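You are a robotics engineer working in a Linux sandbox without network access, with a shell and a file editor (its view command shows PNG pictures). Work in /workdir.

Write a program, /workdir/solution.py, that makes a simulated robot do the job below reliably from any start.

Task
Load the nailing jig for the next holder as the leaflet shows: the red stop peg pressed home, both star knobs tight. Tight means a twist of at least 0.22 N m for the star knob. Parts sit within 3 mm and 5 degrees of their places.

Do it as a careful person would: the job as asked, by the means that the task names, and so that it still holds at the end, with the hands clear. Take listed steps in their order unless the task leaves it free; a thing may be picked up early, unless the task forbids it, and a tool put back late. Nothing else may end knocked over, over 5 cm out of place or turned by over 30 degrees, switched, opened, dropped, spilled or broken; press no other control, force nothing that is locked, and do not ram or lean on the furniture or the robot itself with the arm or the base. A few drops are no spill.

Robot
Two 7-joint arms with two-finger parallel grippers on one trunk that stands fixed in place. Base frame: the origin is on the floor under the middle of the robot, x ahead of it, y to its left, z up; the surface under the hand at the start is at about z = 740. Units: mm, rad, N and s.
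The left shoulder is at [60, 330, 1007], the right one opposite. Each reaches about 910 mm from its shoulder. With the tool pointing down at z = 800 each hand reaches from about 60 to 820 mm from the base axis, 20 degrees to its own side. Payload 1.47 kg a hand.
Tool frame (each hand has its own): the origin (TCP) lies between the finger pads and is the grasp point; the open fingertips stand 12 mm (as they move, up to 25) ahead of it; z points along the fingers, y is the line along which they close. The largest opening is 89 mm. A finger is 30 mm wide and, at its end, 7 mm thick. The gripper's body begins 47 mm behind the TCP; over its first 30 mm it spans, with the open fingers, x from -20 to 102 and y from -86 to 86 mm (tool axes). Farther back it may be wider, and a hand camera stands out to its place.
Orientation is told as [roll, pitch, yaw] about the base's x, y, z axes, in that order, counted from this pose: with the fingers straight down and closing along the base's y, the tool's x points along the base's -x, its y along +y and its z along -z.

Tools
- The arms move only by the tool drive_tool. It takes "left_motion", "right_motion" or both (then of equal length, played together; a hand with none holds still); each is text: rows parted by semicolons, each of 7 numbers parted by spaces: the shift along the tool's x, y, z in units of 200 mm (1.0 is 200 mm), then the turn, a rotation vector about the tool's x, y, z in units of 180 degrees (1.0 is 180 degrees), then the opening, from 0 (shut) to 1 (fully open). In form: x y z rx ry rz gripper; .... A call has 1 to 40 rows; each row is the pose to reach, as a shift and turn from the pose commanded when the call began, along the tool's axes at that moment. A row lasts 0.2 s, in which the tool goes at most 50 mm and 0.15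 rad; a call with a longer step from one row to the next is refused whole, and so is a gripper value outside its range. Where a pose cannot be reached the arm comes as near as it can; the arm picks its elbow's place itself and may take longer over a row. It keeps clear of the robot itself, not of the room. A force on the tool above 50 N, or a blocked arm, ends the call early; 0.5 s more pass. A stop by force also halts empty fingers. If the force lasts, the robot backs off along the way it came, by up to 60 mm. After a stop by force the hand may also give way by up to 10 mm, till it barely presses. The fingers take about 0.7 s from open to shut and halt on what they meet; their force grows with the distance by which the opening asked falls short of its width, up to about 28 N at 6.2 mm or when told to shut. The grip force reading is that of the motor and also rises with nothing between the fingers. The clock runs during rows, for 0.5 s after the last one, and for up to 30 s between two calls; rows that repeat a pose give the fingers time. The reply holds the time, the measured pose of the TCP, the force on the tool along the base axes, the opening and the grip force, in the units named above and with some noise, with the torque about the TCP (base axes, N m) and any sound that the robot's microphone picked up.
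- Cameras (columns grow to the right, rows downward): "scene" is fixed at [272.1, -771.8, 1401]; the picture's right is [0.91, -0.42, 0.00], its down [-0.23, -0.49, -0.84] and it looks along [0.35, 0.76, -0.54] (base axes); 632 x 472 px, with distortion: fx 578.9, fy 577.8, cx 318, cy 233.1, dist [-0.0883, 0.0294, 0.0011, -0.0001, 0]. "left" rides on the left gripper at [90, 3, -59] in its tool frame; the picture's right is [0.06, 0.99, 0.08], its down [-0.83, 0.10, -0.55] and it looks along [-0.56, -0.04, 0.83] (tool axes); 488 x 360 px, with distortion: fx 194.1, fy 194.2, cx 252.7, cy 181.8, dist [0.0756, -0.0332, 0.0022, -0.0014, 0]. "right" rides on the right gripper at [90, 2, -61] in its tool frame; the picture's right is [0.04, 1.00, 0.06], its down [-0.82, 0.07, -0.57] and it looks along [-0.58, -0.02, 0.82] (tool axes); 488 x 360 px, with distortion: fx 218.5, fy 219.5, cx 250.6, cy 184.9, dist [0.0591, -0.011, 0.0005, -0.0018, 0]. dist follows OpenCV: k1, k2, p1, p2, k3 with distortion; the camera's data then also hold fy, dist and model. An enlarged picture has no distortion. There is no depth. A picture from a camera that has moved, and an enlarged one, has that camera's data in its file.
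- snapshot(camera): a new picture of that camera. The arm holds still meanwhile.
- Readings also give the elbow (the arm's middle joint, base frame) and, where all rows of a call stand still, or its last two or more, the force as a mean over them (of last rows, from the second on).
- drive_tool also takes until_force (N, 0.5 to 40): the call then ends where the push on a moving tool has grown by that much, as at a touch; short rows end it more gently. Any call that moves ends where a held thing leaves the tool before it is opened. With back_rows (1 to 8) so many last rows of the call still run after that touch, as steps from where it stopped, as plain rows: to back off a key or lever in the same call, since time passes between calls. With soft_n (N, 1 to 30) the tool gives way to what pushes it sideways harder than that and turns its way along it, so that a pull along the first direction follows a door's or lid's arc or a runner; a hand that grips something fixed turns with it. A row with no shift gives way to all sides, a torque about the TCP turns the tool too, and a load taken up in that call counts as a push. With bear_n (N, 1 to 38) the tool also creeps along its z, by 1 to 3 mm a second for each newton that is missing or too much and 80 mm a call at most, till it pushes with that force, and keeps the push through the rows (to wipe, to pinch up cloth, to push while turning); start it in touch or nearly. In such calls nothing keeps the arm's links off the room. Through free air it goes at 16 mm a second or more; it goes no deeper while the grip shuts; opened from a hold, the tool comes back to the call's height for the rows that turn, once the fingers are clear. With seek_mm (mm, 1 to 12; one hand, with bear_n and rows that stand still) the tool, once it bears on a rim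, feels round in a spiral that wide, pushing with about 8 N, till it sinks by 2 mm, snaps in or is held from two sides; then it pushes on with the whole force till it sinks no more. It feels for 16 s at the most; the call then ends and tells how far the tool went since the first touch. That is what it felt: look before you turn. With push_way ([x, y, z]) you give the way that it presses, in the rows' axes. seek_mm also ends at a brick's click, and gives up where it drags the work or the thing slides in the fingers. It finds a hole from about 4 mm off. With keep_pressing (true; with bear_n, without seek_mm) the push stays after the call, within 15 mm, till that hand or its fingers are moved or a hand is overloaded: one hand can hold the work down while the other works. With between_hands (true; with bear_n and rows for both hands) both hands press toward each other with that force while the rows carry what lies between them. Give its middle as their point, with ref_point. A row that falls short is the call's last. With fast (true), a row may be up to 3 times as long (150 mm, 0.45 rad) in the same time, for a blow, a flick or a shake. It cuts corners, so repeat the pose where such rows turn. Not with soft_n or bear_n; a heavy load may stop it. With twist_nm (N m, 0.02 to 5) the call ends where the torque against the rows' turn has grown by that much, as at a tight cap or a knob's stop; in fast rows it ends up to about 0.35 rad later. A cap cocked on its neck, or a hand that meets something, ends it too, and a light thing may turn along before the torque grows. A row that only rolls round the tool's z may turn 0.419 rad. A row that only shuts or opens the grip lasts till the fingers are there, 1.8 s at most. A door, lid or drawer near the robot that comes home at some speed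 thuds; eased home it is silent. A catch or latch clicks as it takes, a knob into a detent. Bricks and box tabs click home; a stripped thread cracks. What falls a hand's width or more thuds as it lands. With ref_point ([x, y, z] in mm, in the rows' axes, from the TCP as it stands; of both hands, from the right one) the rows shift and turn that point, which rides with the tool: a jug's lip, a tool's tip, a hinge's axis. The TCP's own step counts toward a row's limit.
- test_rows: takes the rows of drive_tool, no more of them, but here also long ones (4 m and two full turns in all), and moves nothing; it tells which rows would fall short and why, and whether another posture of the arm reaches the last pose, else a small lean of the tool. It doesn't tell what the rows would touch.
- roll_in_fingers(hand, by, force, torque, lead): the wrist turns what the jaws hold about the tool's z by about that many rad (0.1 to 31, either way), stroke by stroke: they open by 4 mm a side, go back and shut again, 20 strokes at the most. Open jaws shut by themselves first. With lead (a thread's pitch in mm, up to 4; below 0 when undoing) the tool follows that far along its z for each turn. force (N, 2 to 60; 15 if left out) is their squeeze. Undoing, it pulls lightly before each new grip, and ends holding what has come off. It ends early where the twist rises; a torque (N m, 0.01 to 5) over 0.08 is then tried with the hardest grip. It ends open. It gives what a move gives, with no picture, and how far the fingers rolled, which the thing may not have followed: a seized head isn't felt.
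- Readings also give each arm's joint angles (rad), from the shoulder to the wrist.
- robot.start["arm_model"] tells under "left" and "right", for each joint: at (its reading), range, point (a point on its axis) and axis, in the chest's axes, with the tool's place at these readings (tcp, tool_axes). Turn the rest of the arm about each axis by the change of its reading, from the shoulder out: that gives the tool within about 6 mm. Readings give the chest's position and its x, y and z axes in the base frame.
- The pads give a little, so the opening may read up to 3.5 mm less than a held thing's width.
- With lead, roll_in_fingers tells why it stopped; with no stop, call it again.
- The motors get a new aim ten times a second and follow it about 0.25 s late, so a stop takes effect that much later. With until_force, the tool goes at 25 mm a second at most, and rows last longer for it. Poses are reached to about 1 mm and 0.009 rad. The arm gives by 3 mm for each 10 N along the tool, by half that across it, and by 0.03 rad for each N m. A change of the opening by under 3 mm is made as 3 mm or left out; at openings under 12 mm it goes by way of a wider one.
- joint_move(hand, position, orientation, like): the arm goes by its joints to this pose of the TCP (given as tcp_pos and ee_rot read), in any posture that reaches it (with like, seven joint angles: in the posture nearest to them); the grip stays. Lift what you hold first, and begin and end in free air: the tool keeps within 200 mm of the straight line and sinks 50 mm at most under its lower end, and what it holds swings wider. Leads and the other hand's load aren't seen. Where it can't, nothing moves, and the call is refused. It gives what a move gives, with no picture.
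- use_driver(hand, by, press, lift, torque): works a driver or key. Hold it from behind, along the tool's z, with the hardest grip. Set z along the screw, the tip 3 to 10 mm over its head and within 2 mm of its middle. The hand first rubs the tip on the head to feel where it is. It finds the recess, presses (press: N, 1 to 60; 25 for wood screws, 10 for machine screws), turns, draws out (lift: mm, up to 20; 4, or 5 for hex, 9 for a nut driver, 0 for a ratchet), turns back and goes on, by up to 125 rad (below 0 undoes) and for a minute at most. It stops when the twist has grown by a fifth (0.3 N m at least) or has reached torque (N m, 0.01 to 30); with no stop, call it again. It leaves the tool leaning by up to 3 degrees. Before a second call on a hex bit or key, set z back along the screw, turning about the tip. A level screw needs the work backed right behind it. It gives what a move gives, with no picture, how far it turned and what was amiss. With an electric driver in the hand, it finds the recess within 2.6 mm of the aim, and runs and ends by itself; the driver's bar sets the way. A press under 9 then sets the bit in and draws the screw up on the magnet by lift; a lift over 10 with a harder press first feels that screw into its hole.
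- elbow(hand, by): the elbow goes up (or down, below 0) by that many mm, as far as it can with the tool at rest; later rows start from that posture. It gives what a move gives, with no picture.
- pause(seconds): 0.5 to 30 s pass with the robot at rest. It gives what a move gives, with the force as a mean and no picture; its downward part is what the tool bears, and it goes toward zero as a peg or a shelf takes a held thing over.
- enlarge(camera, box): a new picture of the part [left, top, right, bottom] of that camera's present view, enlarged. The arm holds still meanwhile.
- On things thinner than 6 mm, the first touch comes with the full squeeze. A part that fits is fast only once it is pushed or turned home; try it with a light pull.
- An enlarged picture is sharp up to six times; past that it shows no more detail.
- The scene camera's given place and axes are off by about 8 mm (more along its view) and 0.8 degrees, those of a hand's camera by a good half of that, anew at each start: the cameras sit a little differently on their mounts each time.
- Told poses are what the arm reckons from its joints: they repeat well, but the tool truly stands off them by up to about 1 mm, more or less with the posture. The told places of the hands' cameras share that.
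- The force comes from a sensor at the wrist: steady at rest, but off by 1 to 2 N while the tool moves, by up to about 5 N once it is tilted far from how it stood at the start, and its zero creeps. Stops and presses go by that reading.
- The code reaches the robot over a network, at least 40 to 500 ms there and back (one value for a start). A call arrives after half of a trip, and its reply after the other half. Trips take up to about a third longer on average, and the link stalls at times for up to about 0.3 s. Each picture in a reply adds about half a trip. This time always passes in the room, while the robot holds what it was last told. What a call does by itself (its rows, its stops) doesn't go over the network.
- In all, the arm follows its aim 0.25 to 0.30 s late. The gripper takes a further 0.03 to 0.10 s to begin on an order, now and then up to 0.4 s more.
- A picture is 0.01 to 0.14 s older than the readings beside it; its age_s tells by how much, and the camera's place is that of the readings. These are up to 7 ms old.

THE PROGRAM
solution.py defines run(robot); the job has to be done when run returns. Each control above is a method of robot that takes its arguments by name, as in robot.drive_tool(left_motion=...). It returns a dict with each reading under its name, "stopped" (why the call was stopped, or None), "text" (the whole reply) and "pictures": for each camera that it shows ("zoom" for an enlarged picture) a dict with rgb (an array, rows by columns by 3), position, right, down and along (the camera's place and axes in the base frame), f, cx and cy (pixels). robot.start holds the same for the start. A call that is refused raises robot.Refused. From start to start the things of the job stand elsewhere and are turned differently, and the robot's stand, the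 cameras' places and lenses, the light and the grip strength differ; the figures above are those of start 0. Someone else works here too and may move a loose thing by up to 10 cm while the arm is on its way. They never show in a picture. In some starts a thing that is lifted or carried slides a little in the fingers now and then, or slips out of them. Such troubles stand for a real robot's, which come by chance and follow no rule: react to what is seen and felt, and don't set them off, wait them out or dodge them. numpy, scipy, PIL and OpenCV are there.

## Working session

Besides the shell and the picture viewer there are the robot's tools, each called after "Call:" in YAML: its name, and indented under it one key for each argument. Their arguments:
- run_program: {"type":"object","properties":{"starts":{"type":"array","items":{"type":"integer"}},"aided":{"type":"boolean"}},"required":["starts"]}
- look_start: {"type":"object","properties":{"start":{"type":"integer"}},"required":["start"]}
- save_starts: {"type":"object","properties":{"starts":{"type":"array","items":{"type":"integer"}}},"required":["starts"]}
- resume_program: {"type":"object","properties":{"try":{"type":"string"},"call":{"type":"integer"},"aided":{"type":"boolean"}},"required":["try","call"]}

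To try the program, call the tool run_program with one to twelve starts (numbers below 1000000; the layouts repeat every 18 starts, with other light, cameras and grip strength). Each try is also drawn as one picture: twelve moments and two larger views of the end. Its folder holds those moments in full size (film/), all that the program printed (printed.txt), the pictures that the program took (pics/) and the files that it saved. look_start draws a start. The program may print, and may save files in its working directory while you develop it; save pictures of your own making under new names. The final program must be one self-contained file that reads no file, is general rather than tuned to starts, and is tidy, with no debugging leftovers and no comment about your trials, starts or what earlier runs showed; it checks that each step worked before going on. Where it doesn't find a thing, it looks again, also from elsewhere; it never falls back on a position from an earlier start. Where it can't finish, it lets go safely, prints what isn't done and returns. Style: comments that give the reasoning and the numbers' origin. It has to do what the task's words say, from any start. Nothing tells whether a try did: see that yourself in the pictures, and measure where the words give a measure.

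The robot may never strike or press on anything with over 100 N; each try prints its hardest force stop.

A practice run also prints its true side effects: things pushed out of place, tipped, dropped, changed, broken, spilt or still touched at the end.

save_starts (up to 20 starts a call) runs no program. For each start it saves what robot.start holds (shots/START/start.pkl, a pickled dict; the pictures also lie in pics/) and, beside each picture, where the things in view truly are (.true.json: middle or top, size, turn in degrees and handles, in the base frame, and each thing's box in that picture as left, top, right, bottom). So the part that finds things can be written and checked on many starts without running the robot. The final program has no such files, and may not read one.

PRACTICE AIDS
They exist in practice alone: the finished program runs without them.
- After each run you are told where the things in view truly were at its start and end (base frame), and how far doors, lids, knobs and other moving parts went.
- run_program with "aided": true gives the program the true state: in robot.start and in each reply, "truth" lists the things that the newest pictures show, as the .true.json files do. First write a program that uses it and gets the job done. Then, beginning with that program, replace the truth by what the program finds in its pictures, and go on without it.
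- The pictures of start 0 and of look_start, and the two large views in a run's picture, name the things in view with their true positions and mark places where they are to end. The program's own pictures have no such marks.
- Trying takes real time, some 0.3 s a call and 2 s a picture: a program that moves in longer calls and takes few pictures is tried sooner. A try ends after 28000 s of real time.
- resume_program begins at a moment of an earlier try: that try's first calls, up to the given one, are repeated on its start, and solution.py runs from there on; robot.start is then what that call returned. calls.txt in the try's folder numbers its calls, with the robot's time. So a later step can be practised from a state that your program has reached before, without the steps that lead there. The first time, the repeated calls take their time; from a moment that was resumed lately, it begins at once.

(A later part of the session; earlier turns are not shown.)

```bash
cd /workdir/dev && cat src/p7_job*
```

```text
# --------------------------------------------------------------------------
# The job
# --------------------------------------------------------------------------
class Job(Bench):
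    def __init__(self, robot):
        super().__init__(robot)
        self.begun = False
        self.fastened = []                 # names of parts, once for each time that they proved fast
        self.homes = {}                    # kind: the pose from which one was last taken
        self.shaken = False                # something has fallen or jammed since the jig was examined
        self.chance = np.random.default_rng(0)

    def seat(self, part):
        return self.jig.pose @ scaled(part.seat, self.scale)

    def ways(self, part, body=None):
        return Ways(self.arms, part, self.jig, self.room(body), self.table,
                    lambda: self.chance.random() * self.failures)

    def waiting(self, kind):
        return [part for part in PARTS if part.kind == kind and part.name not in self.seated]

    def begin(self):
        """Find all things first: each one is also in the way of the hands."""
        (left, right), views = zip(*map(self.calibrate, self.arms))
        # The two arms differ by up to 3 mm, and by up to 1 % in the scale.
        self.anchor = left.pose @ step_of(six_of(inv(left.pose) @ right.pose) / 2)
        self.jig = Body(SHAPES["jig"], self.anchor, (left.scale + right.scale) / 2)
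        self.find_leaflet(views)
        for kind in ("core", "guide", "knob", "side", "peg"):
            self.stock(kind, len(self.waiting(kind)), thorough=False)
        self.begun = True

    def forget(self, body, stray=False):
        """A body is not where it was thought to be."""
        body.stray = body.stray or stray
        self.loose = [other for other in self.loose if other is not body]
        self.seated = {name: other for name, other in self.seated.items() if other is not body}
        self.fastened = [name for name in self.fastened if name in self.seated]
        self.missed[body.kind] = body

    # ---- taking ----
    def take(self, way, body):
        """Look once more from just behind the grip, go in by touch and shut the fingers."""
        arm, grip = way.arm, way.grip
        if not arm.go(back(body.pose @ grip.tool, 35), until_force=5):
            raise Trouble("the hand met something")
        if self.sight(arm, body) < SEEN or tilt_of(body.pose @ grip.tool) > tilt_of(arm.tool) + 15:
            raise Trouble("it is no longer where it was")
        arm.go(back(body.pose @ grip.tool, 30), 10, until_force=5)
        arm.feel(body.pose @ grip.tool, 5, 2.5)
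        if (inv(body.pose @ grip.tool) @ arm.tool)[2, 3] < -3:
            raise Trouble("the fingers met something")
        arm.open_to(0)
        # The pads give: the opening may read 3.5 mm less than the width.
        if not max(grip.width - 4.5, 4) < arm.opening < grip.width + 3:
            arm.open_to(way.opening)
            raise Trouble("the fingers missed it")
        pose = inv(arm.tool) @ body.pose
        pose[1, 3] -= (pose @ grip.tool)[1, 3]         # the pads centre it
        arm.load, arm.grip = Body(body.shape, pose, self.scale, arm), grip

    def pick(self, way, body):
        arm = way.arm
        self.park(self.other(arm))
        self.travel(arm, back(body.pose @ way.grip.tool, 35))
        arm.open_to(way.opening)
        self.forget(body)                              # should this fail, it is looked for anew
        if self.size_up(way, body, -EX) < SEEN or tilt_of(body.pose @ way.grip.tool) > STEEPEST + 5:
            raise Trouble("it is no longer where it was")
        self.take(way, body)
        if not body.stray:
            self.homes[body.kind] = body.pose
        if not arm.go(raised(arm.aim, 40), 15, until_force=35):
            self.release(arm, way.opening)
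            raise Trouble("it is stuck")
        return arm

    def fetch(self, part):
        """Find a part of this kind and pick it up; gives the arm that holds it."""
        self.stock(part.kind, len(self.waiting(part.kind)))
        bodies = list(filter(self.on_jig, self.lying(part.kind))) or self.lying(part.kind)
        if not bodies:
            raise Trouble("it is not to be found")
        choices = [(self.ways(part, body), body) for body in bodies]
        for plan in (Ways.straight, Ways.roundabout):
            # One that has fallen goes first, as it may lie on the other.
            options = [(not body.stray, *plan(ways, body.pose), body) for ways, body in choices]
            for *_, way, body in sorted(options, key=itemgetter(0, 1)):
                if way:
                    return self.pick(way, body)
        ways, body = choices[0]
        stroke = ways.shoving(body)
        self.forget(body, stray=bool(stroke))
        if stroke:
            body.pose = shift(*stroke.move) @ body.pose
            self.shove(*stroke)
        raise Trouble("no hand can get at it as it lies")

    def shove(self, arm, start, move, dragging):
        """Fingers that drag bear on the part with many times its weight; those that push stay clear
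        of what is below them."""
        self.visit(arm, raised(start, 25))
        arm.open_to(0)
        if arm.go(raised(start, 25), until_force=4):
            touched = arm.feel(raised(start, -5 * dragging), 2)
            if not dragging:
                arm.go(raised(arm.aim, 2 * touched))
                arm.feel(shift(*move) @ arm.aim, 4, 2.5)
            elif touched:
                arm.go(shift(*move) @ arm.aim, 8, bear_n=5)
        arm.go(raised(arm.aim, 60), 15)

    def slides(self, arm):
        """How the load may have slid between the pads, out to their very tips, and swung; held by
        tapered edges, also turned."""
        pads, shifts = shift(0, 0, tip_ahead(arm.opening) - 7), shift(0, 0, 9) @ grid((13.5, 0, 16.5), 1.5)
        moves = [shifts @ pads @ turn(EY, pitch) @ turn(EZ, roll) @ inv(pads)
                 for pitch in range(-18, 19, 2) for roll in (range(-4, 5, 2) if arm.opening > 42 else [0])]
        return inv(arm.load.pose) @ np.concatenate(moves) @ arm.load.pose

    def hand_over(self, giver, way):
        taker, meeting = way.arm, way.pose @ giver.grip.tool
        self.visit(giver, meeting)
        giver.go(meeting)
        body = self.body(giver.load.kind, giver.tool @ giver.load.pose)
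        taker.open_to(way.opening)
        taker.swing(back(way.pose @ way.grip.tool, 110))
        if self.size_up(way, body, 3 * giver.tool[:3, 2] - EX + EZ, self.slides(giver)) < SEEN:
            raise Trouble("the other hand does not see it")
        if differ(inv(giver.tool) @ body.pose, inv(giver.grip.tool), 9, 7):
            giver.load.pose = inv(giver.tool) @ body.pose
            giver.grip = giver.true_grip()
            raise Trouble("it has slid too far for the grip that the other hand meant to take")
        self.take(way, body)
        self.release(giver, giver.opening + 14)
        giver.go(back(giver.aim, 70), 20)
        return taker

    # ---- putting ----
    def measure(self, arm):
        """How the load sits in the fingers."""
        if self.gauge(arm, arm.load, self.slides(arm), gliding(arm.load, EY, 2, 2)) < SEEN:
            raise Trouble("it is not in the fingers as it was")

    def lower(self, part, way, ways):
        """Bring the load over its seat and down until it touches; if that is too soon, up again
        and down a little to one side."""
        def goal():
            return self.jig.pose @ seat @ inv(arm.load.pose)
        arm, seat = way.arm, inv(self.jig.pose) @ way.pose
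        self.visit(arm, way.pose @ way.grip.tool)
        self.measure(arm)
        over = arm.drawn_in(raised(goal(), ways.rise + 6), 40)
        if over is None or not ways.room.let_by(arm, way.pose @ inv(arm.load.pose), arm.opening + 4, (0.6, 2)):
            arm.grip = arm.true_grip()
            raise Trouble("it has slid too far to be seated in the way that was meant")
        if np.linalg.norm((arm.aim - goal())[:2, 3]) > 4:
            arm.go(over, 15, until_force=part.force)
        # The guide's holes have play enough for its edge to catch on a pin: it slants away from them.
        slant = shift(*-1.2 * self.jig.pose[:3, 1] * (part.kind == "guide"))
        for x, y in ((0, 0), (0, 0), (1.2, 0), (-1.2, 0), (0, 1.2), (0, -1.2)):
            arm.go(raised(goal(), part.hover), 10, until_force=part.force)
            self.measure(arm)
            arm.go(shift(x, y, part.hover) @ goal(), 10, until_force=part.force)
            arm.feel(shift(x, y, -3) @ slant @ goal(), part.force)
            if (arm.tool - goal())[2, 3] < part.short and (part.kind != "knob" or self.engage(arm)):
                return
            arm.go(raised(arm.aim, 6), 10)
        self.shaken = True
        raise Trouble("it does not go into its seat")

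    def release(self, arm, opening):
        body = self.body(arm.load.kind, arm.tool @ arm.load.pose)
        arm.load = None
        arm.open_to(opening)
        arm.go(back(arm.aim, 40), 10)
        return body

    def resting_places(self, arm, room):
        """Where such a part stood before; else clear spots of the table, with the hand above it, first
        those between the arms. The fingertips may reach below it, so it hangs a little clear."""
        load = arm.load
        if load.kind in self.homes:
            yield from self.homes.pop(load.kind) @ np.array(TURNS[load.kind])
        up = max(np.r_[np.eye(3), -np.eye(3)], key=lambda axis: -axis @ load.pose[2, :3])
        rest = inv(frame(np.roll(up, 1), np.cross(up, np.roll(up, 1)), up, [0, 0, 0]))
        points = load.shape.surface(4.0) * self.scale
        height = self.table - apply(rest, points)[:, 2].min()
        for (gap, clear), y, x, yaw in product([(45, 4), (25, 4), (12, 15)], sorted(range(-360, 361, 40), key=abs),
                                               range(470, 720, 40), range(0, 360, 90)):
            pose = shift(x, y, height + clear) @ turn(EZ, yaw) @ rest
            if on_table(self.jig, apply(pose, points)) and room.miss(apply(raised(pose, gap), points), gap):
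                yield pose

    def put_down(self, arm):
        """Set the load down by touch, outside the jig. It may settle, so it is then looked for anew."""
        ways, arm.grip = self.ways(self.waiting(arm.load.kind)[0]), arm.true_grip()
        places = (ways.access(arm, arm.grip, pose) for pose in self.resting_places(arm, ways.room))
        way = next(filter(None, places), None)
        if way is None:
            raise Trouble("there is no room to put it down")
        goal = way.pose @ arm.grip.tool
        self.visit(arm, goal)
        if arm.go(raised(goal, 40), until_force=4):
            arm.feel(raised(goal, -20), 4)
        self.forget(self.release(arm, way.opening), stray=True)

    def examine(self, arm, part):
        """Look at a part in the jig: its shift (mm) and turn (degrees) from its seat, or None."""
        body = self.seated[part.name]
        before = body.pose
        if self.gauge(arm, body, grid((6, 6, 6), 1.2), spread(2, 2), [self.seat(part)]) < SEEN:
            body.pose = before
            return None
        off = inv(self.seat(part)) @ body.pose
        turned = min(np.linalg.norm(six_of(off @ alike)[3:]) for alike in TURNS[part.kind])
        return off[:3, 3], angle(off[:3, 2], EZ) if part.kind in ("peg", "knob") else np.degrees(turned)

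    def confirm(self, arm, part):
        """A part that is not in its seat counts as loose again. The task allows 3 mm and 5 degrees;
        the pictures are good to about 0.7 mm and 0.5 degrees. A peg stands proud until it is pressed;
        a guide that is not flat would squeeze the face slat aside."""
        body, most = self.seated[part.name], 1.3 if part.kind == "guide" else 3.5
        for _ in range(2):
            found = self.examine(arm, part)
            if found and np.linalg.norm(found[0][:2 if part.kind == "peg" else 3]) < 2.3 and found[1] < most:
                return
            self.visit(arm, self.over_jig(arm))
        self.forget(body, stray=True)
        if found:
            self.loose.append(body)
        raise Trouble("the %s is not in its seat" % part.name)

    def over_jig(self, arm):
        return pointing_down(*self.jig.pose[:2, 3] - (20, 0), self.table + 200, 10 * arm.sign)

    def review(self):
        """See that a mishap has not shifted the parts that no others hold down."""
        self.shaken = False
        self.visit(self.right, self.over_jig(self.right))
        for part in reversed(PARTS):
            if part.name in self.seated and part.kind not in ("peg", "knob"):
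                self.confirm(self.right, part)
                if part.kind in ("face", "guide"):
                    break

    def clear_jig(self, but):
        """Take off the jig what has fallen on it and is not yet due."""
        for body in [body for body in self.loose if body.stray and body.kind != but and self.on_jig(body)]:
            way = self.ways(self.waiting(body.kind)[0], body).roundabout(body.pose)[1]
            if way:
                self.put_down(self.pick(way, body))

    def load(self, part):
        arm = next((arm for arm in self.arms if arm.load), None)
        if arm and arm.load.kind != part.kind:
            arm = self.put_down(arm)
        if arm is None:
            # What has fallen is found first, or it would be taken for the part that it covers.
            if self.shaken and self.stock(part.kind, len(self.waiting(part.kind))):
                self.review()
            self.clear_jig(part.kind)
            arm = self.fetch(part)
        ways = self.ways(part)
        way = ways.placing(arm, arm.grip)
        if way is None:
            way = ways.passing(arm, arm.grip)[1]
            if way is None:
                self.put_down(arm)
                raise Trouble("as it was held it could not be seated")
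            arm = self.hand_over(arm, way)
            way = ways.placing(arm, arm.grip)
        self.lower(part, way, ways)
        self.seated[part.name] = self.release(arm, way.opening)
        if part.kind != "knob":                        # that one was tried with a pull
            self.confirm(arm, part)

    # ---- fastening ----
    def upright_over(self, body, place, width, yaws):
        """The easier arm, and its tool pose with the fingertips at this place on the body."""
        options = [(arm, back(place @ turn(EZ, yaw) @ DOWN, tip_ahead(width)))
                   for arm in self.arms for yaw in yaws]
        room = self.room(body)
        for arm, tool in sorted(options, key=lambda option: strain(*option)):
            if arm.posture(raised(tool, 40)) is not None and room.let_by(arm, tool, width + 14):
                return arm, tool
        raise Trouble("no hand can get at it")

    def press(self, part):
        """Press the peg home with the shut fingers; gripped, it would slide up between them."""
        top = raised(self.seat(part), PEG_TOP * self.scale)
        arm, tool = self.upright_over(self.seated[part.name], top, 0, range(0, 360, 15))
        self.visit(arm, raised(tool, 35))
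        arm.open_to(0)
        arm.go(raised(tool, 14), 10, until_force=3)
        touched = arm.feel(raised(tool, -5), 3)
        # The arm gives way under the push, sideways too, which would cock the peg in its hole.
        # So the push grows in steps, and each one takes back the drift and yields to the side force
        # of the last. Push fits take up to 35 N; the robot stops at 50 N.
        rest, start, moved, snapped = arm.rest_force(), arm.tool, np.zeros(3), False
        for _ in range(25 if touched else 0):
            push, drift = arm.read("ft_force") - rest, (arm.tool - start) @ (0, 0, tip_ahead(0), 1)
            firm = push[2] > 25 if snapped else push[2] > 40 and np.linalg.norm(push[:2]) < 3
            if firm or (arm.tool - tool)[2, 3] < -5:
                break
            step = np.r_[0.2 * push[:2] - 0.8 * drift[:2], -np.clip(0.5 * (43 - push[2]), 0, 3.5)]
            reply = arm.drive([shift(*step) @ arm.aim] * 3)
            moved += step
            snapped = snapped or "snap" in reply["text"]
            if reply["stopped"]:
                break
        arm.go(shift(*-moved) @ arm.aim, 8)
        arm.go(raised(tool, 40))
        arm.open_to(60)
        found = self.examine(arm, part)
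        # Unpressed it stands 5 mm proud. Where the pictures don't show it, the sound has to do.
        if not (found[0][2] < 1.5 + snapped if found else snapped):
            self.confirm(arm, part)
            raise Trouble("it has not gone home")
        self.fastened.append(part.name)

    def engage(self, arm):
        """Start the knob on its stud under a light push, and try it with a light pull: the fingers
        must not open before the thread holds it."""
        start, knob = arm.aim, arm.aim @ arm.load.pose
        free = 165 + arm.sign * np.degrees(arm.read("joint angles")[6])      # what the wrist can still turn
        path = [knob @ turn(EZ, -yaw) @ inv(arm.load.pose) for yaw in np.arange(0, min(free, 300), 8)]
        arm.drive(path, bear_n=5)
        low = arm.tool
        arm.feel(raised(arm.aim, 9), 9, 1.0)
        if (arm.tool - low)[2, 3] < 3.5:
            arm.go(low, 5)
            return True
        arm.drive([raised(pose, 9) for pose in path[::-1] + [start]], until_force=9)
        return False

    def tighten(self, part):
        """Turn a knob until the wrist feels the twist, and see that it is down on the guide."""
        knob, width = self.seated[part.name], 35.5 * self.scale
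        place = shift(*self.seat(part)[:2, 3], knob.pose[2, 3] + 4) @ turn(EZ, yaw_of(knob.pose))
        arm, tool = self.upright_over(knob, place, width, range(0, 360, 60))
        self.visit(arm, raised(tool, 20))
        arm.open_to(width + 14)
        arm.go(raised(tool, 20), 10, until_force=4)
        arm.feel(tool, 4)
        arm.open_to(0)
        gripped, firm, rolled = abs(arm.opening - width) < 4, False, 0.0
        # It takes about six turns, of which one call makes three. The twist asked for is well over
        # the 0.22 N m of the task, as the wrist feels it only to some 0.05 N m.
        for _ in range(5 if gripped else 0):
            reply = arm.call("roll_in_fingers", hand=arm.side, by=25.0, torque=0.33, lead=1.5 * self.scale)
            arm.aim = arm.tool
            firm, rolled = "torque asked for" in reply["text"], rolled + reply["fingers rolled"]
            if firm:
                break
        arm.open_to(width + 14)
        arm.go(raised(arm.aim, 40), 10)
        found = self.examine(arm, part)
        if not gripped and not found:
            self.forget(knob, stray=True)
        # Half a radian may be the fingers settling on the lobes. More than that may have drawn the
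        # guide down from under the other knob, whose second try then counts no longer.
        if rolled > 0.6:
            self.fastened = list(dict.fromkeys(self.fastened))
        if not firm or (found and found[0][2] > 3):
            raise Trouble("it is not tight on the guide")
        self.fastened.append(part.name)

    # ---- the whole ----
    def steps(self):
        """What is still to do, in the leaflet's order: (name, action)."""
        if not self.begun:
            yield "find the jig", self.begin
        for part in PARTS:
            if part.name not in self.seated:
                yield "seat the " + part.name, partial(self.load, part)
            if part.kind == "peg" and part.name not in self.fastened:
                yield "press the stop peg home", partial(self.press, part)
            if part.kind == "knob" and part.name not in self.fastened:
                yield "tighten the " + part.name, partial(self.tighten, part)
        for part in PARTS:
            if part.kind == "knob" and self.fastened.count(part.name) < 2:
                yield "try the %s again" % part.name, partial(self.tighten, part)

    def recover(self, let_go):
        """Note what has fallen, back empty hands off, and if asked put down what is held."""
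        self.left.call("pause", seconds=1.5)           # emptied fingers shut, what fell comes to rest
        for arm in self.arms:
            arm.aim = arm.tool
            if arm.load and arm.opening < 3:
                self.forget(self.body(arm.load.kind, arm.tool @ arm.load.pose), stray=True)
                arm.load, self.shaken = None, True
            if not arm.load and self.headroom(arm, arm.tool) < 100:
                arm.go(back(arm.aim, 50), 15, until_force=10)
        for arm in self.arms:
            if arm.load and let_go:
                self.put_down(arm)

    def attempt(self, name, action):
        try:
            action()
            return True
        except (Trouble, self.left.robot.Refused, ValueError) as trouble:     # the last: a fit broke down
            print("Could not %s: %s." % (name, trouble))
            return False

    def run(self):
        """A step gets eight tries in a row; a part that fails twice as it is held is taken anew."""
        for _ in range(45):
            step = next(self.steps(), None)
            if step is None or self.failures == 8:
                break
            self.failures = 0 if self.attempt(*step) else self.failures + 1
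            if self.failures:
                self.attempt("get clear", partial(self.recover, self.failures % 2 == 0))
        for arm in self.arms:
            if arm.load:
                self.attempt("let go", partial(self.put_down, arm))
        for arm in self.arms:
            self.attempt("take the %s hand away" % arm.side, partial(self.park, arm))
        undone = [name for name, _ in self.steps()]
        print("Not done: %s." % "; ".join(undone) if undone else "The jig is loaded.")


def run(robot):
    Job(robot).run()
```

```bash
cd /workdir/dev && cat src/p6_bench*; cat rp.py; ls /workdir/runs/039_start81 | head -40
```

```text
# --------------------------------------------------------------------------
# Moving about the table, and finding what is on it
# --------------------------------------------------------------------------
SEEN = 0.35     # support for a thing that is there is 0.5 to 0.9, for chance edges up to 0.3


class Bench:
    """The two arms and what they know of the things on the table."""

    def __init__(self, robot):
        readings = dict(robot.start)
        self.arms = self.left, self.right = [Arm(robot, readings, side) for side in ("left", "right")]
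        self.jig = self.leaflet = None
        self.anchor = None                 # the jig's pose as it was measured while empty
        self.seated = {}                   # name: the body in that seat
        self.loose = []                    # parts that lie about, and the rack and the peg's block
        self.missed = {}                   # kind: the body as it was last known
        self.failures = 0                  # in the step at hand

    @property
    def scale(self):
        return self.jig.scale

    @property
    def table(self):
        return self.jig.pose[2, 3] - PLATE_THICK * self.scale

    def body(self, kind, pose):
        return Body(SHAPES[kind], pose, self.scale)

    def lying(self, kind):
        return [body for body in self.loose if body.kind == kind]

    def things(self, but=None):
        """All that is known to stand on the table."""
        return [body for body in (self.jig, *self.seated.values(), *self.loose) if body not in (None, but)]

    def room(self, but=None):
        """What the hands must keep off."""
        points = [self.leaflet.surface(2.5)] + [thing.surface(1.5) for thing in self.things(but)]
        return Obstacles(np.concatenate(points), [shift(0, 0, self.table), self.left.wall])

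    def on_jig(self, body):
        return np.all(np.abs(apply(inv(self.jig.pose), body.surface(4.0))[:, :2]) < (100, 70), axis=1).any()

    # ---- moving ----
    def other(self, arm):
        return self.arms[arm is self.left]

    def headroom(self, arm, tool):
        """By how much the hand and its load pass over all things at this pose. Until the table is
        measured it is taken 20 mm higher than the task tells."""
        return apply(tool, arm.bulk())[:, 2].min() - (self.table if self.jig else 760.0) - OVER_ALL

    def aloft(self, arm, tool, extra=0.0):
        """The pose raised over all things, and drawn in to the shoulder if it is out of reach there."""
        tool = raised(tool, max(0.0, extra - self.headroom(arm, tool)))
        # Near the ends of the wrist's turn there is no plain posture, yet the arm may stand there.
        for roll in (0, 40):
            pose = arm.drawn_in(tool @ turn(EZ, roll), 120)
            if pose is not None:
                return pose @ turn(EZ, -roll)
        raise Trouble("a pose is out of the %s arm's reach" % arm.side)

    def travel(self, arm, goal):
        """Up, and over to above the goal; higher if the hand would dip as its joints swing, and
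        further from the wall if it would come within 25 mm of it."""
        start, extra, aside = arm.aim, 0.0, 0.0
        for _ in range(4):
            up, over = (self.aloft(arm, shift(*aside * arm.wall[:3, 2]) @ pose, extra) for pose in (start, goal))
            if aside or up[2, 3] > arm.aim[2, 3] + 2:
                arm.go(up)
            joints = arm.posture(over)
            if joints is None:
                break
            path = [arm.chain(q)[0] for q in np.linspace(arm.read("joint angles"), joints, 12)]
            dip = -min(self.headroom(arm, tool) for tool in path)
            near = 25 - min(apply(inv(arm.wall) @ tool, arm.bulk())[:, 2].min() for tool in path)
            if dip < 10 and near < 0:
                break
            extra, aside = extra + max(dip, 0), aside + (near > 0) * (near + 10)
        if differ(arm.tool, over, 2, 1):
            arm.swing(over)
        if aside:
            arm.go(self.aloft(arm, goal), until_force=8)

    def park(self, arm):
        """Out of the other arm's way, with the camera turned to the jig."""
        goal = pointing_down(450, 250 * arm.sign, 1070, -45 * arm.sign) @ turn(EY, -28)
        if differ(arm.tool, goal, 10, 5):
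            self.travel(arm, goal)

    def visit(self, arm, goal):
        self.park(self.other(arm))
        self.travel(arm, goal)

    # ---- looking ----
    def pictures(self, arm, points=None, margin=5.0, count=1):
        boxes = [[0, 0, *arm.lens["rgb"].shape[1::-1]]] if points is None else arm.boxes(points, margin, count)
        return [View(arm, self.arms, arm.call("enlarge", camera=arm.side, box=box)["pictures"]["zoom"])
                for box in boxes]

    def look(self, arm, bodies, margin, count):
        """Enlarged pictures of all that shows of these bodies."""
        outlook = Outlook(arm, self.arms)
        points = np.concatenate([outlook.visible(body, self.things(), 3.0)[1] for body in bodies])
        return self.pictures(arm, apply(outlook.camera, points) if len(points) else None, margin, count)

    def survey(self, arm):
        """From here the camera sees the arm's half of the table and the jig; after a failure, from
        another side."""
        x, y, yaw = [(500, 200, 0), (540, 120, 20), (480, 270, -25)][self.failures % 3]
        self.visit(arm, pointing_down(x, y * arm.sign, 1060, yaw * arm.sign))

    def calibrate(self, arm):
        """Find the jig, and with it and the fingers the camera's true place on the hand; gives the
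        jig as this arm reckons it, and the widest view of it."""
        self.jig, arm.fix = None, np.eye(4)
        self.survey(arm)
        own = [self.pictures(arm, apply(arm.tool, [0, s * 47, 5]), 22)[0] for s in (-1, 1)]
        fingers = own[1].fingers = own[0].fingers
        moves = arm.mount @ grid((15, 15, 24), (1, 1, 3)) @ inv(arm.mount)
        choose(own, fingers, scan(own, fingers, moves, cell=1.2), spread(3, 0.5), (), (2.5, 1.5, 1.0, 0.7))
        arm.fix = inv(arm.mount) @ inv(fingers.pose) @ arm.mount
        fingers.pose = np.eye(4)
        views = self.pictures(arm) + own
        # Its plate lies on the table, at about z = 740, and its pins are on the side away from the robot.
        found = [(score, Body(SHAPES["jig"], pose, scale)) for scale in (0.93, 0.97, 1.01)
                 for score, pose in search(views[0], Body(SHAPES["jig"], shift(0, 0, 740 + PLATE_THICK), scale),
                                           np.arange(-120, -59, 2.0), (540, -180), (780, 180), 1)]
        jig = max(found, key=FIRST)[1]
        free = {jig: spread(10, [0.2, 0.2, 2])}
        fit(views, free, reaches=(6, 4, 3, 2), calibrate=True, spacing=2.5)
        # Seen from three sides, the mount's errors differ from those of the jig's place. One view
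        # left its height and scale open by some 15 mm.
        for yaw in (0, 135, 270):
            arm.swing(pointing_down(590, 10 * arm.sign, 970, yaw * arm.sign))
            views = self.look(arm, [jig], 10, 1) + views
            fit(views, free, reaches=(16, 12, 9, 6, 4, 2.5, 1.5, 0.8), calibrate=True, spacing=2.5)
        if support(views[:3], jig) < 0.5:
            raise Trouble("the jig is not to be seen")
        self.jig = jig
        # It is screwed to the table, whose left end, 480 mm from it, stands at the wall.
        self.left.wall = self.right.wall = jig.pose @ shift(-490) @ turn(EY, 90)
        return jig, min(views, key=lambda view: view.f)

    def sight(self, arm, body, count=2, moves=None, aside=()):
        """Look closely at a body and put its pose right; gives how well it is borne out."""
        views, others = [*self.look(arm, [body], 9 if moves is None else 20, count), *aside], self.things(body)
        moves = grid(2.4 * body.play[:3], 1.2) if moves is None else moves
        return choose(views, body, [body.pose] + scan(views, body, moves, others), body.play, others)

    def size_up(self, way, body, free_side, moves=None):
        """The same for a part that the hand is about to take. A slat that is to go between the fingers
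        shows edge on, which hides how far off it is; so the hand first looks from a step aside."""
        arm, here = way.arm, way.arm.aim
        if way.grip.width > 2 * SLAT_THICK:
            return self.sight(arm, body, 2, moves)
        arm.go(self.aloft(arm, here @ shift(0, np.copysign(80, here[:3, 1] @ free_side))), until_force=8)
        aside = self.look(arm, [body], 20, 1)
        arm.go(here)
        score = self.sight(arm, body, 2, moves, aside)
        body.play = spread([2, 0.5, 2], [2, 1, 0.3])
        return score

    def reckon(self, pose):
        """Take the jig, with all that is seated in it, to stand at this pose."""
        for body in self.seated.values():
            body.pose = pose @ inv(self.jig.pose) @ body.pose
        self.jig.pose = pose

    def gauge(self, arm, body, moves, uncertain, also=()):
        """The same for a part in or over the jig, and for the jig, which each arm in each posture
        reckons to be up to 3 mm elsewhere.

        A load may hide most of the jig from its own hand. So the parked hand looks on from the side:
        wherever its camera truly is, it sees how the two stand to each other.
        """
        own = self.look(arm, [body], 10, 2) + self.look(arm, [self.jig], 6, 1)
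        aside, = self.look(self.other(arm), [body, self.jig], 8, 1)
        jig, hiding, others = self.body("jig", self.anchor), [body, *self.things(self.jig)], self.things(body)
        jig.play = spread(1.5, [0.2, 0.2, 0.4])
        places = [self.anchor, *scan(own, jig, grid((4.5, 4.5, 3), 0.75), hiding, 1.0)]
        plain = choose([aside], jig, places[:1], spread(3, 0.3), hiding, (6, 4, 2.5, 1.5, 1.0)) > SEEN + 0.1
        views, eye = own + [aside] if plain else own, inv(jig.pose) @ aside.told
        choose(own, jig, places, jig.play, hiding)
        self.reckon(jig.pose)
        aside.told, aside.play = jig.pose @ eye, spread(0.1, 0.01)
        choose(views, body, [body.pose, *also, *scan(views, body, moves, others)], uncertain, others)
        # Now both together, from each place where the hand's own camera might see the jig.
        pose, aside.play, results = body.pose, spread(3, 0.3), []
        for place in places:
            body.pose, jig.pose, aside.told, aside.slack = pose, place, place @ eye, np.eye(4)
            fit(views, {body: uncertain, jig: jig.play}, hiding)
            score = support(views, body, [jig, *hiding])
            results.append((score + support(own, jig, hiding), score, body.pose, jig.pose))
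        _, score, pose, place = max(results, key=FIRST)
        self.reckon(place)
        body.pose = pose
        return score

    # ---- finding ----
    def find_leaflet(self, views):
        """Its lower edge, 4 mm over the table behind the jig, is the line of some 440 mm along which
        the pictures turn bright. It leans back by 30 degrees; to be safe it is taken steeper."""
        images, found = [view.without([self.jig]).mean(2) for view in views], []
        for yaw in np.arange(-20, 20, 0.5):
            corner = self.jig.pose @ shift(0, 115, 4 - PLATE_THICK * self.scale) @ turn(EZ, yaw) @ shift(-360)
            tops = np.array([view.top_view(image, corner, (10, 1), (72, 120)) for view, image in zip(views, images)])
            steps = np.nansum(np.clip(tops[:, 4:] - tops[:, :-4], -30, 30), 0)
            sums = cv2.blur(steps, (44, 1), borderType=cv2.BORDER_CONSTANT)
            y, x = np.unravel_index(sums.argmax(), sums.shape)
            found.append((sums[y, x], corner @ shift(10 * x, y) @ turn(EX, -25)))
        self.leaflet = Body(SHAPES["leaflet"], max(found, key=FIRST)[1])

    def find_resting(self, arm, kind, count):
        """Find things of a kind that stand as they should on this arm's side, until count are known."""
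        self.survey(arm)
        wide, known, found = self.pictures(arm), self.things(), []
        yaws = {"peg": [0.0], "knob": range(0, 60, 6), "rack": range(-180, 0, 4)}
        rest = self.body(kind, shift(0, 0, self.table + BLOCK_TOP * self.scale * (kind == "peg")))
        low, high = sorted([-120 * arm.sign, 460 * arm.sign])
        for score, pose in search(wide[0], rest, yaws.get(kind, range(-180, 180, 4)),
                                  (370, low), (830, high), 12, known):
            body = self.body(kind, pose)
            body.play = gliding(body, EZ, 2.5, 3)
            found.append((score + choose(wide, body, [pose], body.play, known, (4, 2.5, 1.5)), body))
        found = [(self.sight(arm, body, 1), body) for _, body in sorted(found, key=FIRST)[-count - 2:]]
        least = SEEN - 0.05 if kind == "rack" else SEEN + 0.08       # slats hide a third of the rack
        for score, body in sorted(found, key=FIRST, reverse=True):
            alike = self.lying(kind)
            if score > least and len(alike) < count and all(differ(body.pose, b.pose, 20, 360) for b in alike):
                self.loose.append(body)
                if kind == "peg":
                    self.find_block(arm, body)

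    def find_block(self, arm, peg):
        """The peg stands in the middle of a block; find how that is turned."""
        self.loose = [body for body in self.loose if body.kind != "block"]
        block = self.body("block", shift(*peg.pose[:2, 3], self.table))
        block.play = gliding(block, EZ, 2, 4)
        choose(self.look(arm, [block], 15, 1), block, [block.pose @ turn(EZ, yaw) for yaw in range(0, 90, 8)],
               block.play, self.things())
        self.loose.append(block)

    def find_racked(self, arm):
        """Find the rack, and which slat stands in which slot, and which way round."""
        before, self.loose = self.loose, [body for body in self.loose if not body.racked]
        self.find_resting(arm, "rack", 1)
        if not self.lying("rack"):
            self.loose = before
            return
        rack, = self.lying("rack")
        rack.racked = True
        views = self.pictures(arm, apply(rack.pose, [(x, y, z) for x, y in oblong(90, 60) for z in (0, 90)]), 5, 2)
        for slot in (-1, 0, 1):
            results = []
            for (kind, half, taper), flip in product([("side", SIDE_HALF, SIDE_TAPER), ("face", FACE_HALF, TAPER)],
                                                     (0, 180)):
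                pose = shift(0, slot * SLOT_PITCH, SLOT_FLOOR + half) @ turn(EZ, flip) @ turn(EY, taper)
                slat = self.body(kind, rack.pose @ scaled(pose @ UPRIGHT, self.scale))
                # In its slot a slat can slide lengthwise and lean a little.
                poses = [slat.pose @ shift(x) for x in (0, -3, 3)]
                results.append((choose(views, slat, poses, spread([2, 0.7, 0.7], [2, 0.5, 0.3]),
                                       self.things(), (2, 1.2, 0.8)), slat))
            score, slat = max(results, key=FIRST)
            if score > SEEN and all(differ(slat.pose, other.pose, 15, 360) for other in self.lying(slat.kind)):
                slat.racked = True
                self.loose.append(slat)

    def is_there(self, arm, body):
        """Look closely at a body that may lie anyhow. Its long edges fit about as well further along,
        end for end, or on those of another thing; so its ends have to show too."""
        leeway = np.ptp(body.shape.corners()[:, 0]) / 5
        views, others, poses = self.look(arm, [body], leeway, 2), self.things(), []
        for pose, yaw in product((body.pose, levelled(body.pose)), (0, 180)):
            body.pose = pose @ turn(EZ, yaw)
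            poses += [body.pose, *scan(views, body, grid((leeway, 6, 6), 1.2), others, count=2)]
        return (choose(views, body, poses, body.play, others) > SEEN + 0.1
                and support(views, body, others, crosswise=True) > SEEN - 0.07
                and body.surface(3.0)[:, 2].min() > self.table - 4)

    def scour(self, kind, spot):
        """Find a part that lies anyhow, on anything, within some 120 mm of a spot: it is where the
        pictures show depth that neither the table nor a known thing explains."""
        arm = self.left if spot[1] > 0 else self.right
        stand = np.clip(spot, (400, -430), (760, arm.wall[1, 3] - 220))      # within reach
        x, y = stand - arm.shoulder[:2]
        tool = pointing_down(*stand, self.table + 210, np.degrees(np.arctan2(y, x)) + 30 * arm.sign)
        tool = self.aloft(arm, tool @ shift(-20)) @ shift(35)
        self.visit(arm, tool)
        views = []
        for x, y in ((0, 0), (-30, 0), (0, 30), (30, 0), (0, -30)):
            arm.go(tool @ shift(x, y))
            views += self.pictures(arm, [*spot, self.table + 30], 125)
        points = relief(views, self.table + np.arange(-12.0, 150.0))
        x, y, _ = apply(inv(self.leaflet.pose), points).T
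        leaflet = (np.abs(x) < 280) & (y > -3)
        points = points[(points[:, 2] > self.table + 3.5) & (self.room().tree.query(points)[0] > 4) & ~leaflet]
        body, others = self.body(kind, np.eye(4)), self.things()
        body.stray = True
        for clump in clumps(points, np.ptp(body.shape.corners(), axis=0).max() / 2, 3):
            poses = matches(clump, body, self.table, 8)
            if (poses and choose(views[:3], body, poses, spread(3, 3), others, (4, 3, 2, 1.2)) > SEEN - 0.1
                    and self.is_there(arm, body)):
                # As a slat topples, its top edge goes farthest.
                top = body.pose[:3, 3] - apply(self.missed.get(kind, body).pose, -80 * EY)
                body.pose = max(body.pose @ TURNS[kind], key=lambda pose: pose[:3, 1] @ top)
                self.loose.append(body)
                return

    def stock(self, kind, count, thorough=True):
        """Look, from one place after another, until so many loose parts of this kind are known."""
        last = self.missed.get(kind, self.jig)
        arms = self.arms if kind in ("side", "face", "peg") else self.arms[::-1]
        usual = [partial(self.find_racked, arm) if kind in ("side", "face")
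                 else partial(self.find_resting, arm, kind, count) for arm in arms]
        spots = sorted([last.pose[:2, 3], *product((470, 600, 730), range(-375, 376, 150))],
                       key=lambda spot: np.linalg.norm(spot - last.pose[:2, 3]))
        anyhow = [partial(self.scour, kind, spot) for spot in spots if thorough]
        for look in anyhow[:3] + usual + anyhow[3:] if last.stray else usual + anyhow:
            if len(self.lying(kind)) < count:
                look()
        return len(self.lying(kind)) >= count
# replay helpers
import sys,glob,pickle,time
exec(''.join(open(f).read() for f in sorted(glob.glob('/workdir/dev/src/p*.py'))))
from util import mont
np.set_printoptions(precision=2,suppress=True,linewidth=170)
class U(pickle.Unpickler):
    def persistent_load(s,p):
        if p in('none','robot'): return None
        if isinstance(p,tuple): return np.zeros(p[1],np.uint8) if p[0]=='zeros' else cv2.imdecode(np.frombuffer(p[1],np.uint8),1)
        return SHAPES[p[2:]] if p[0]=='S' else globals()[p[2:]]
def files(run,pat): return sorted(glob.glob(f'/workdir/runs/{run}*/dump/{pat}*'))
def load(f):
    d=U(open(f,'rb')).load()
    for v in d.get('views',[]): v.image=cv2.GaussianBlur(np.sqrt(255.0*(v.rgb.astype(np.float32)+4)),(0,0),0.8)
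    return d
def draw(v,bodies,others=(),sc=1):
    im=cv2.resize((255*(v.rgb/255)**.8).astype(np.uint8),None,fx=sc,fy=sc,interpolation=cv2.INTER_CUBIC)
    for b in bodies:
        for p in (v.visible(b,[*bodies,*others],2.)[2]+.5)*sc-.5: cv2.circle(im,(int(p[0]*16),int(p[1]*16)),8,(0,255,255),-1,cv2.LINE_AA,4)
    return im
calls.txt
ck0_2.pkl
ck1_51.pkl
ck2_82.pkl
ck3_118.pkl
ck3_136.pkl
ck3_173.pkl
ck3_189.pkl
ck3_204.pkl
ck3_219.pkl
ck3_234.pkl
ck3_249.pkl
ckE_265.pkl
dump
film
film.png
log.txt
ov
pics
printed.txt
solution.py
```

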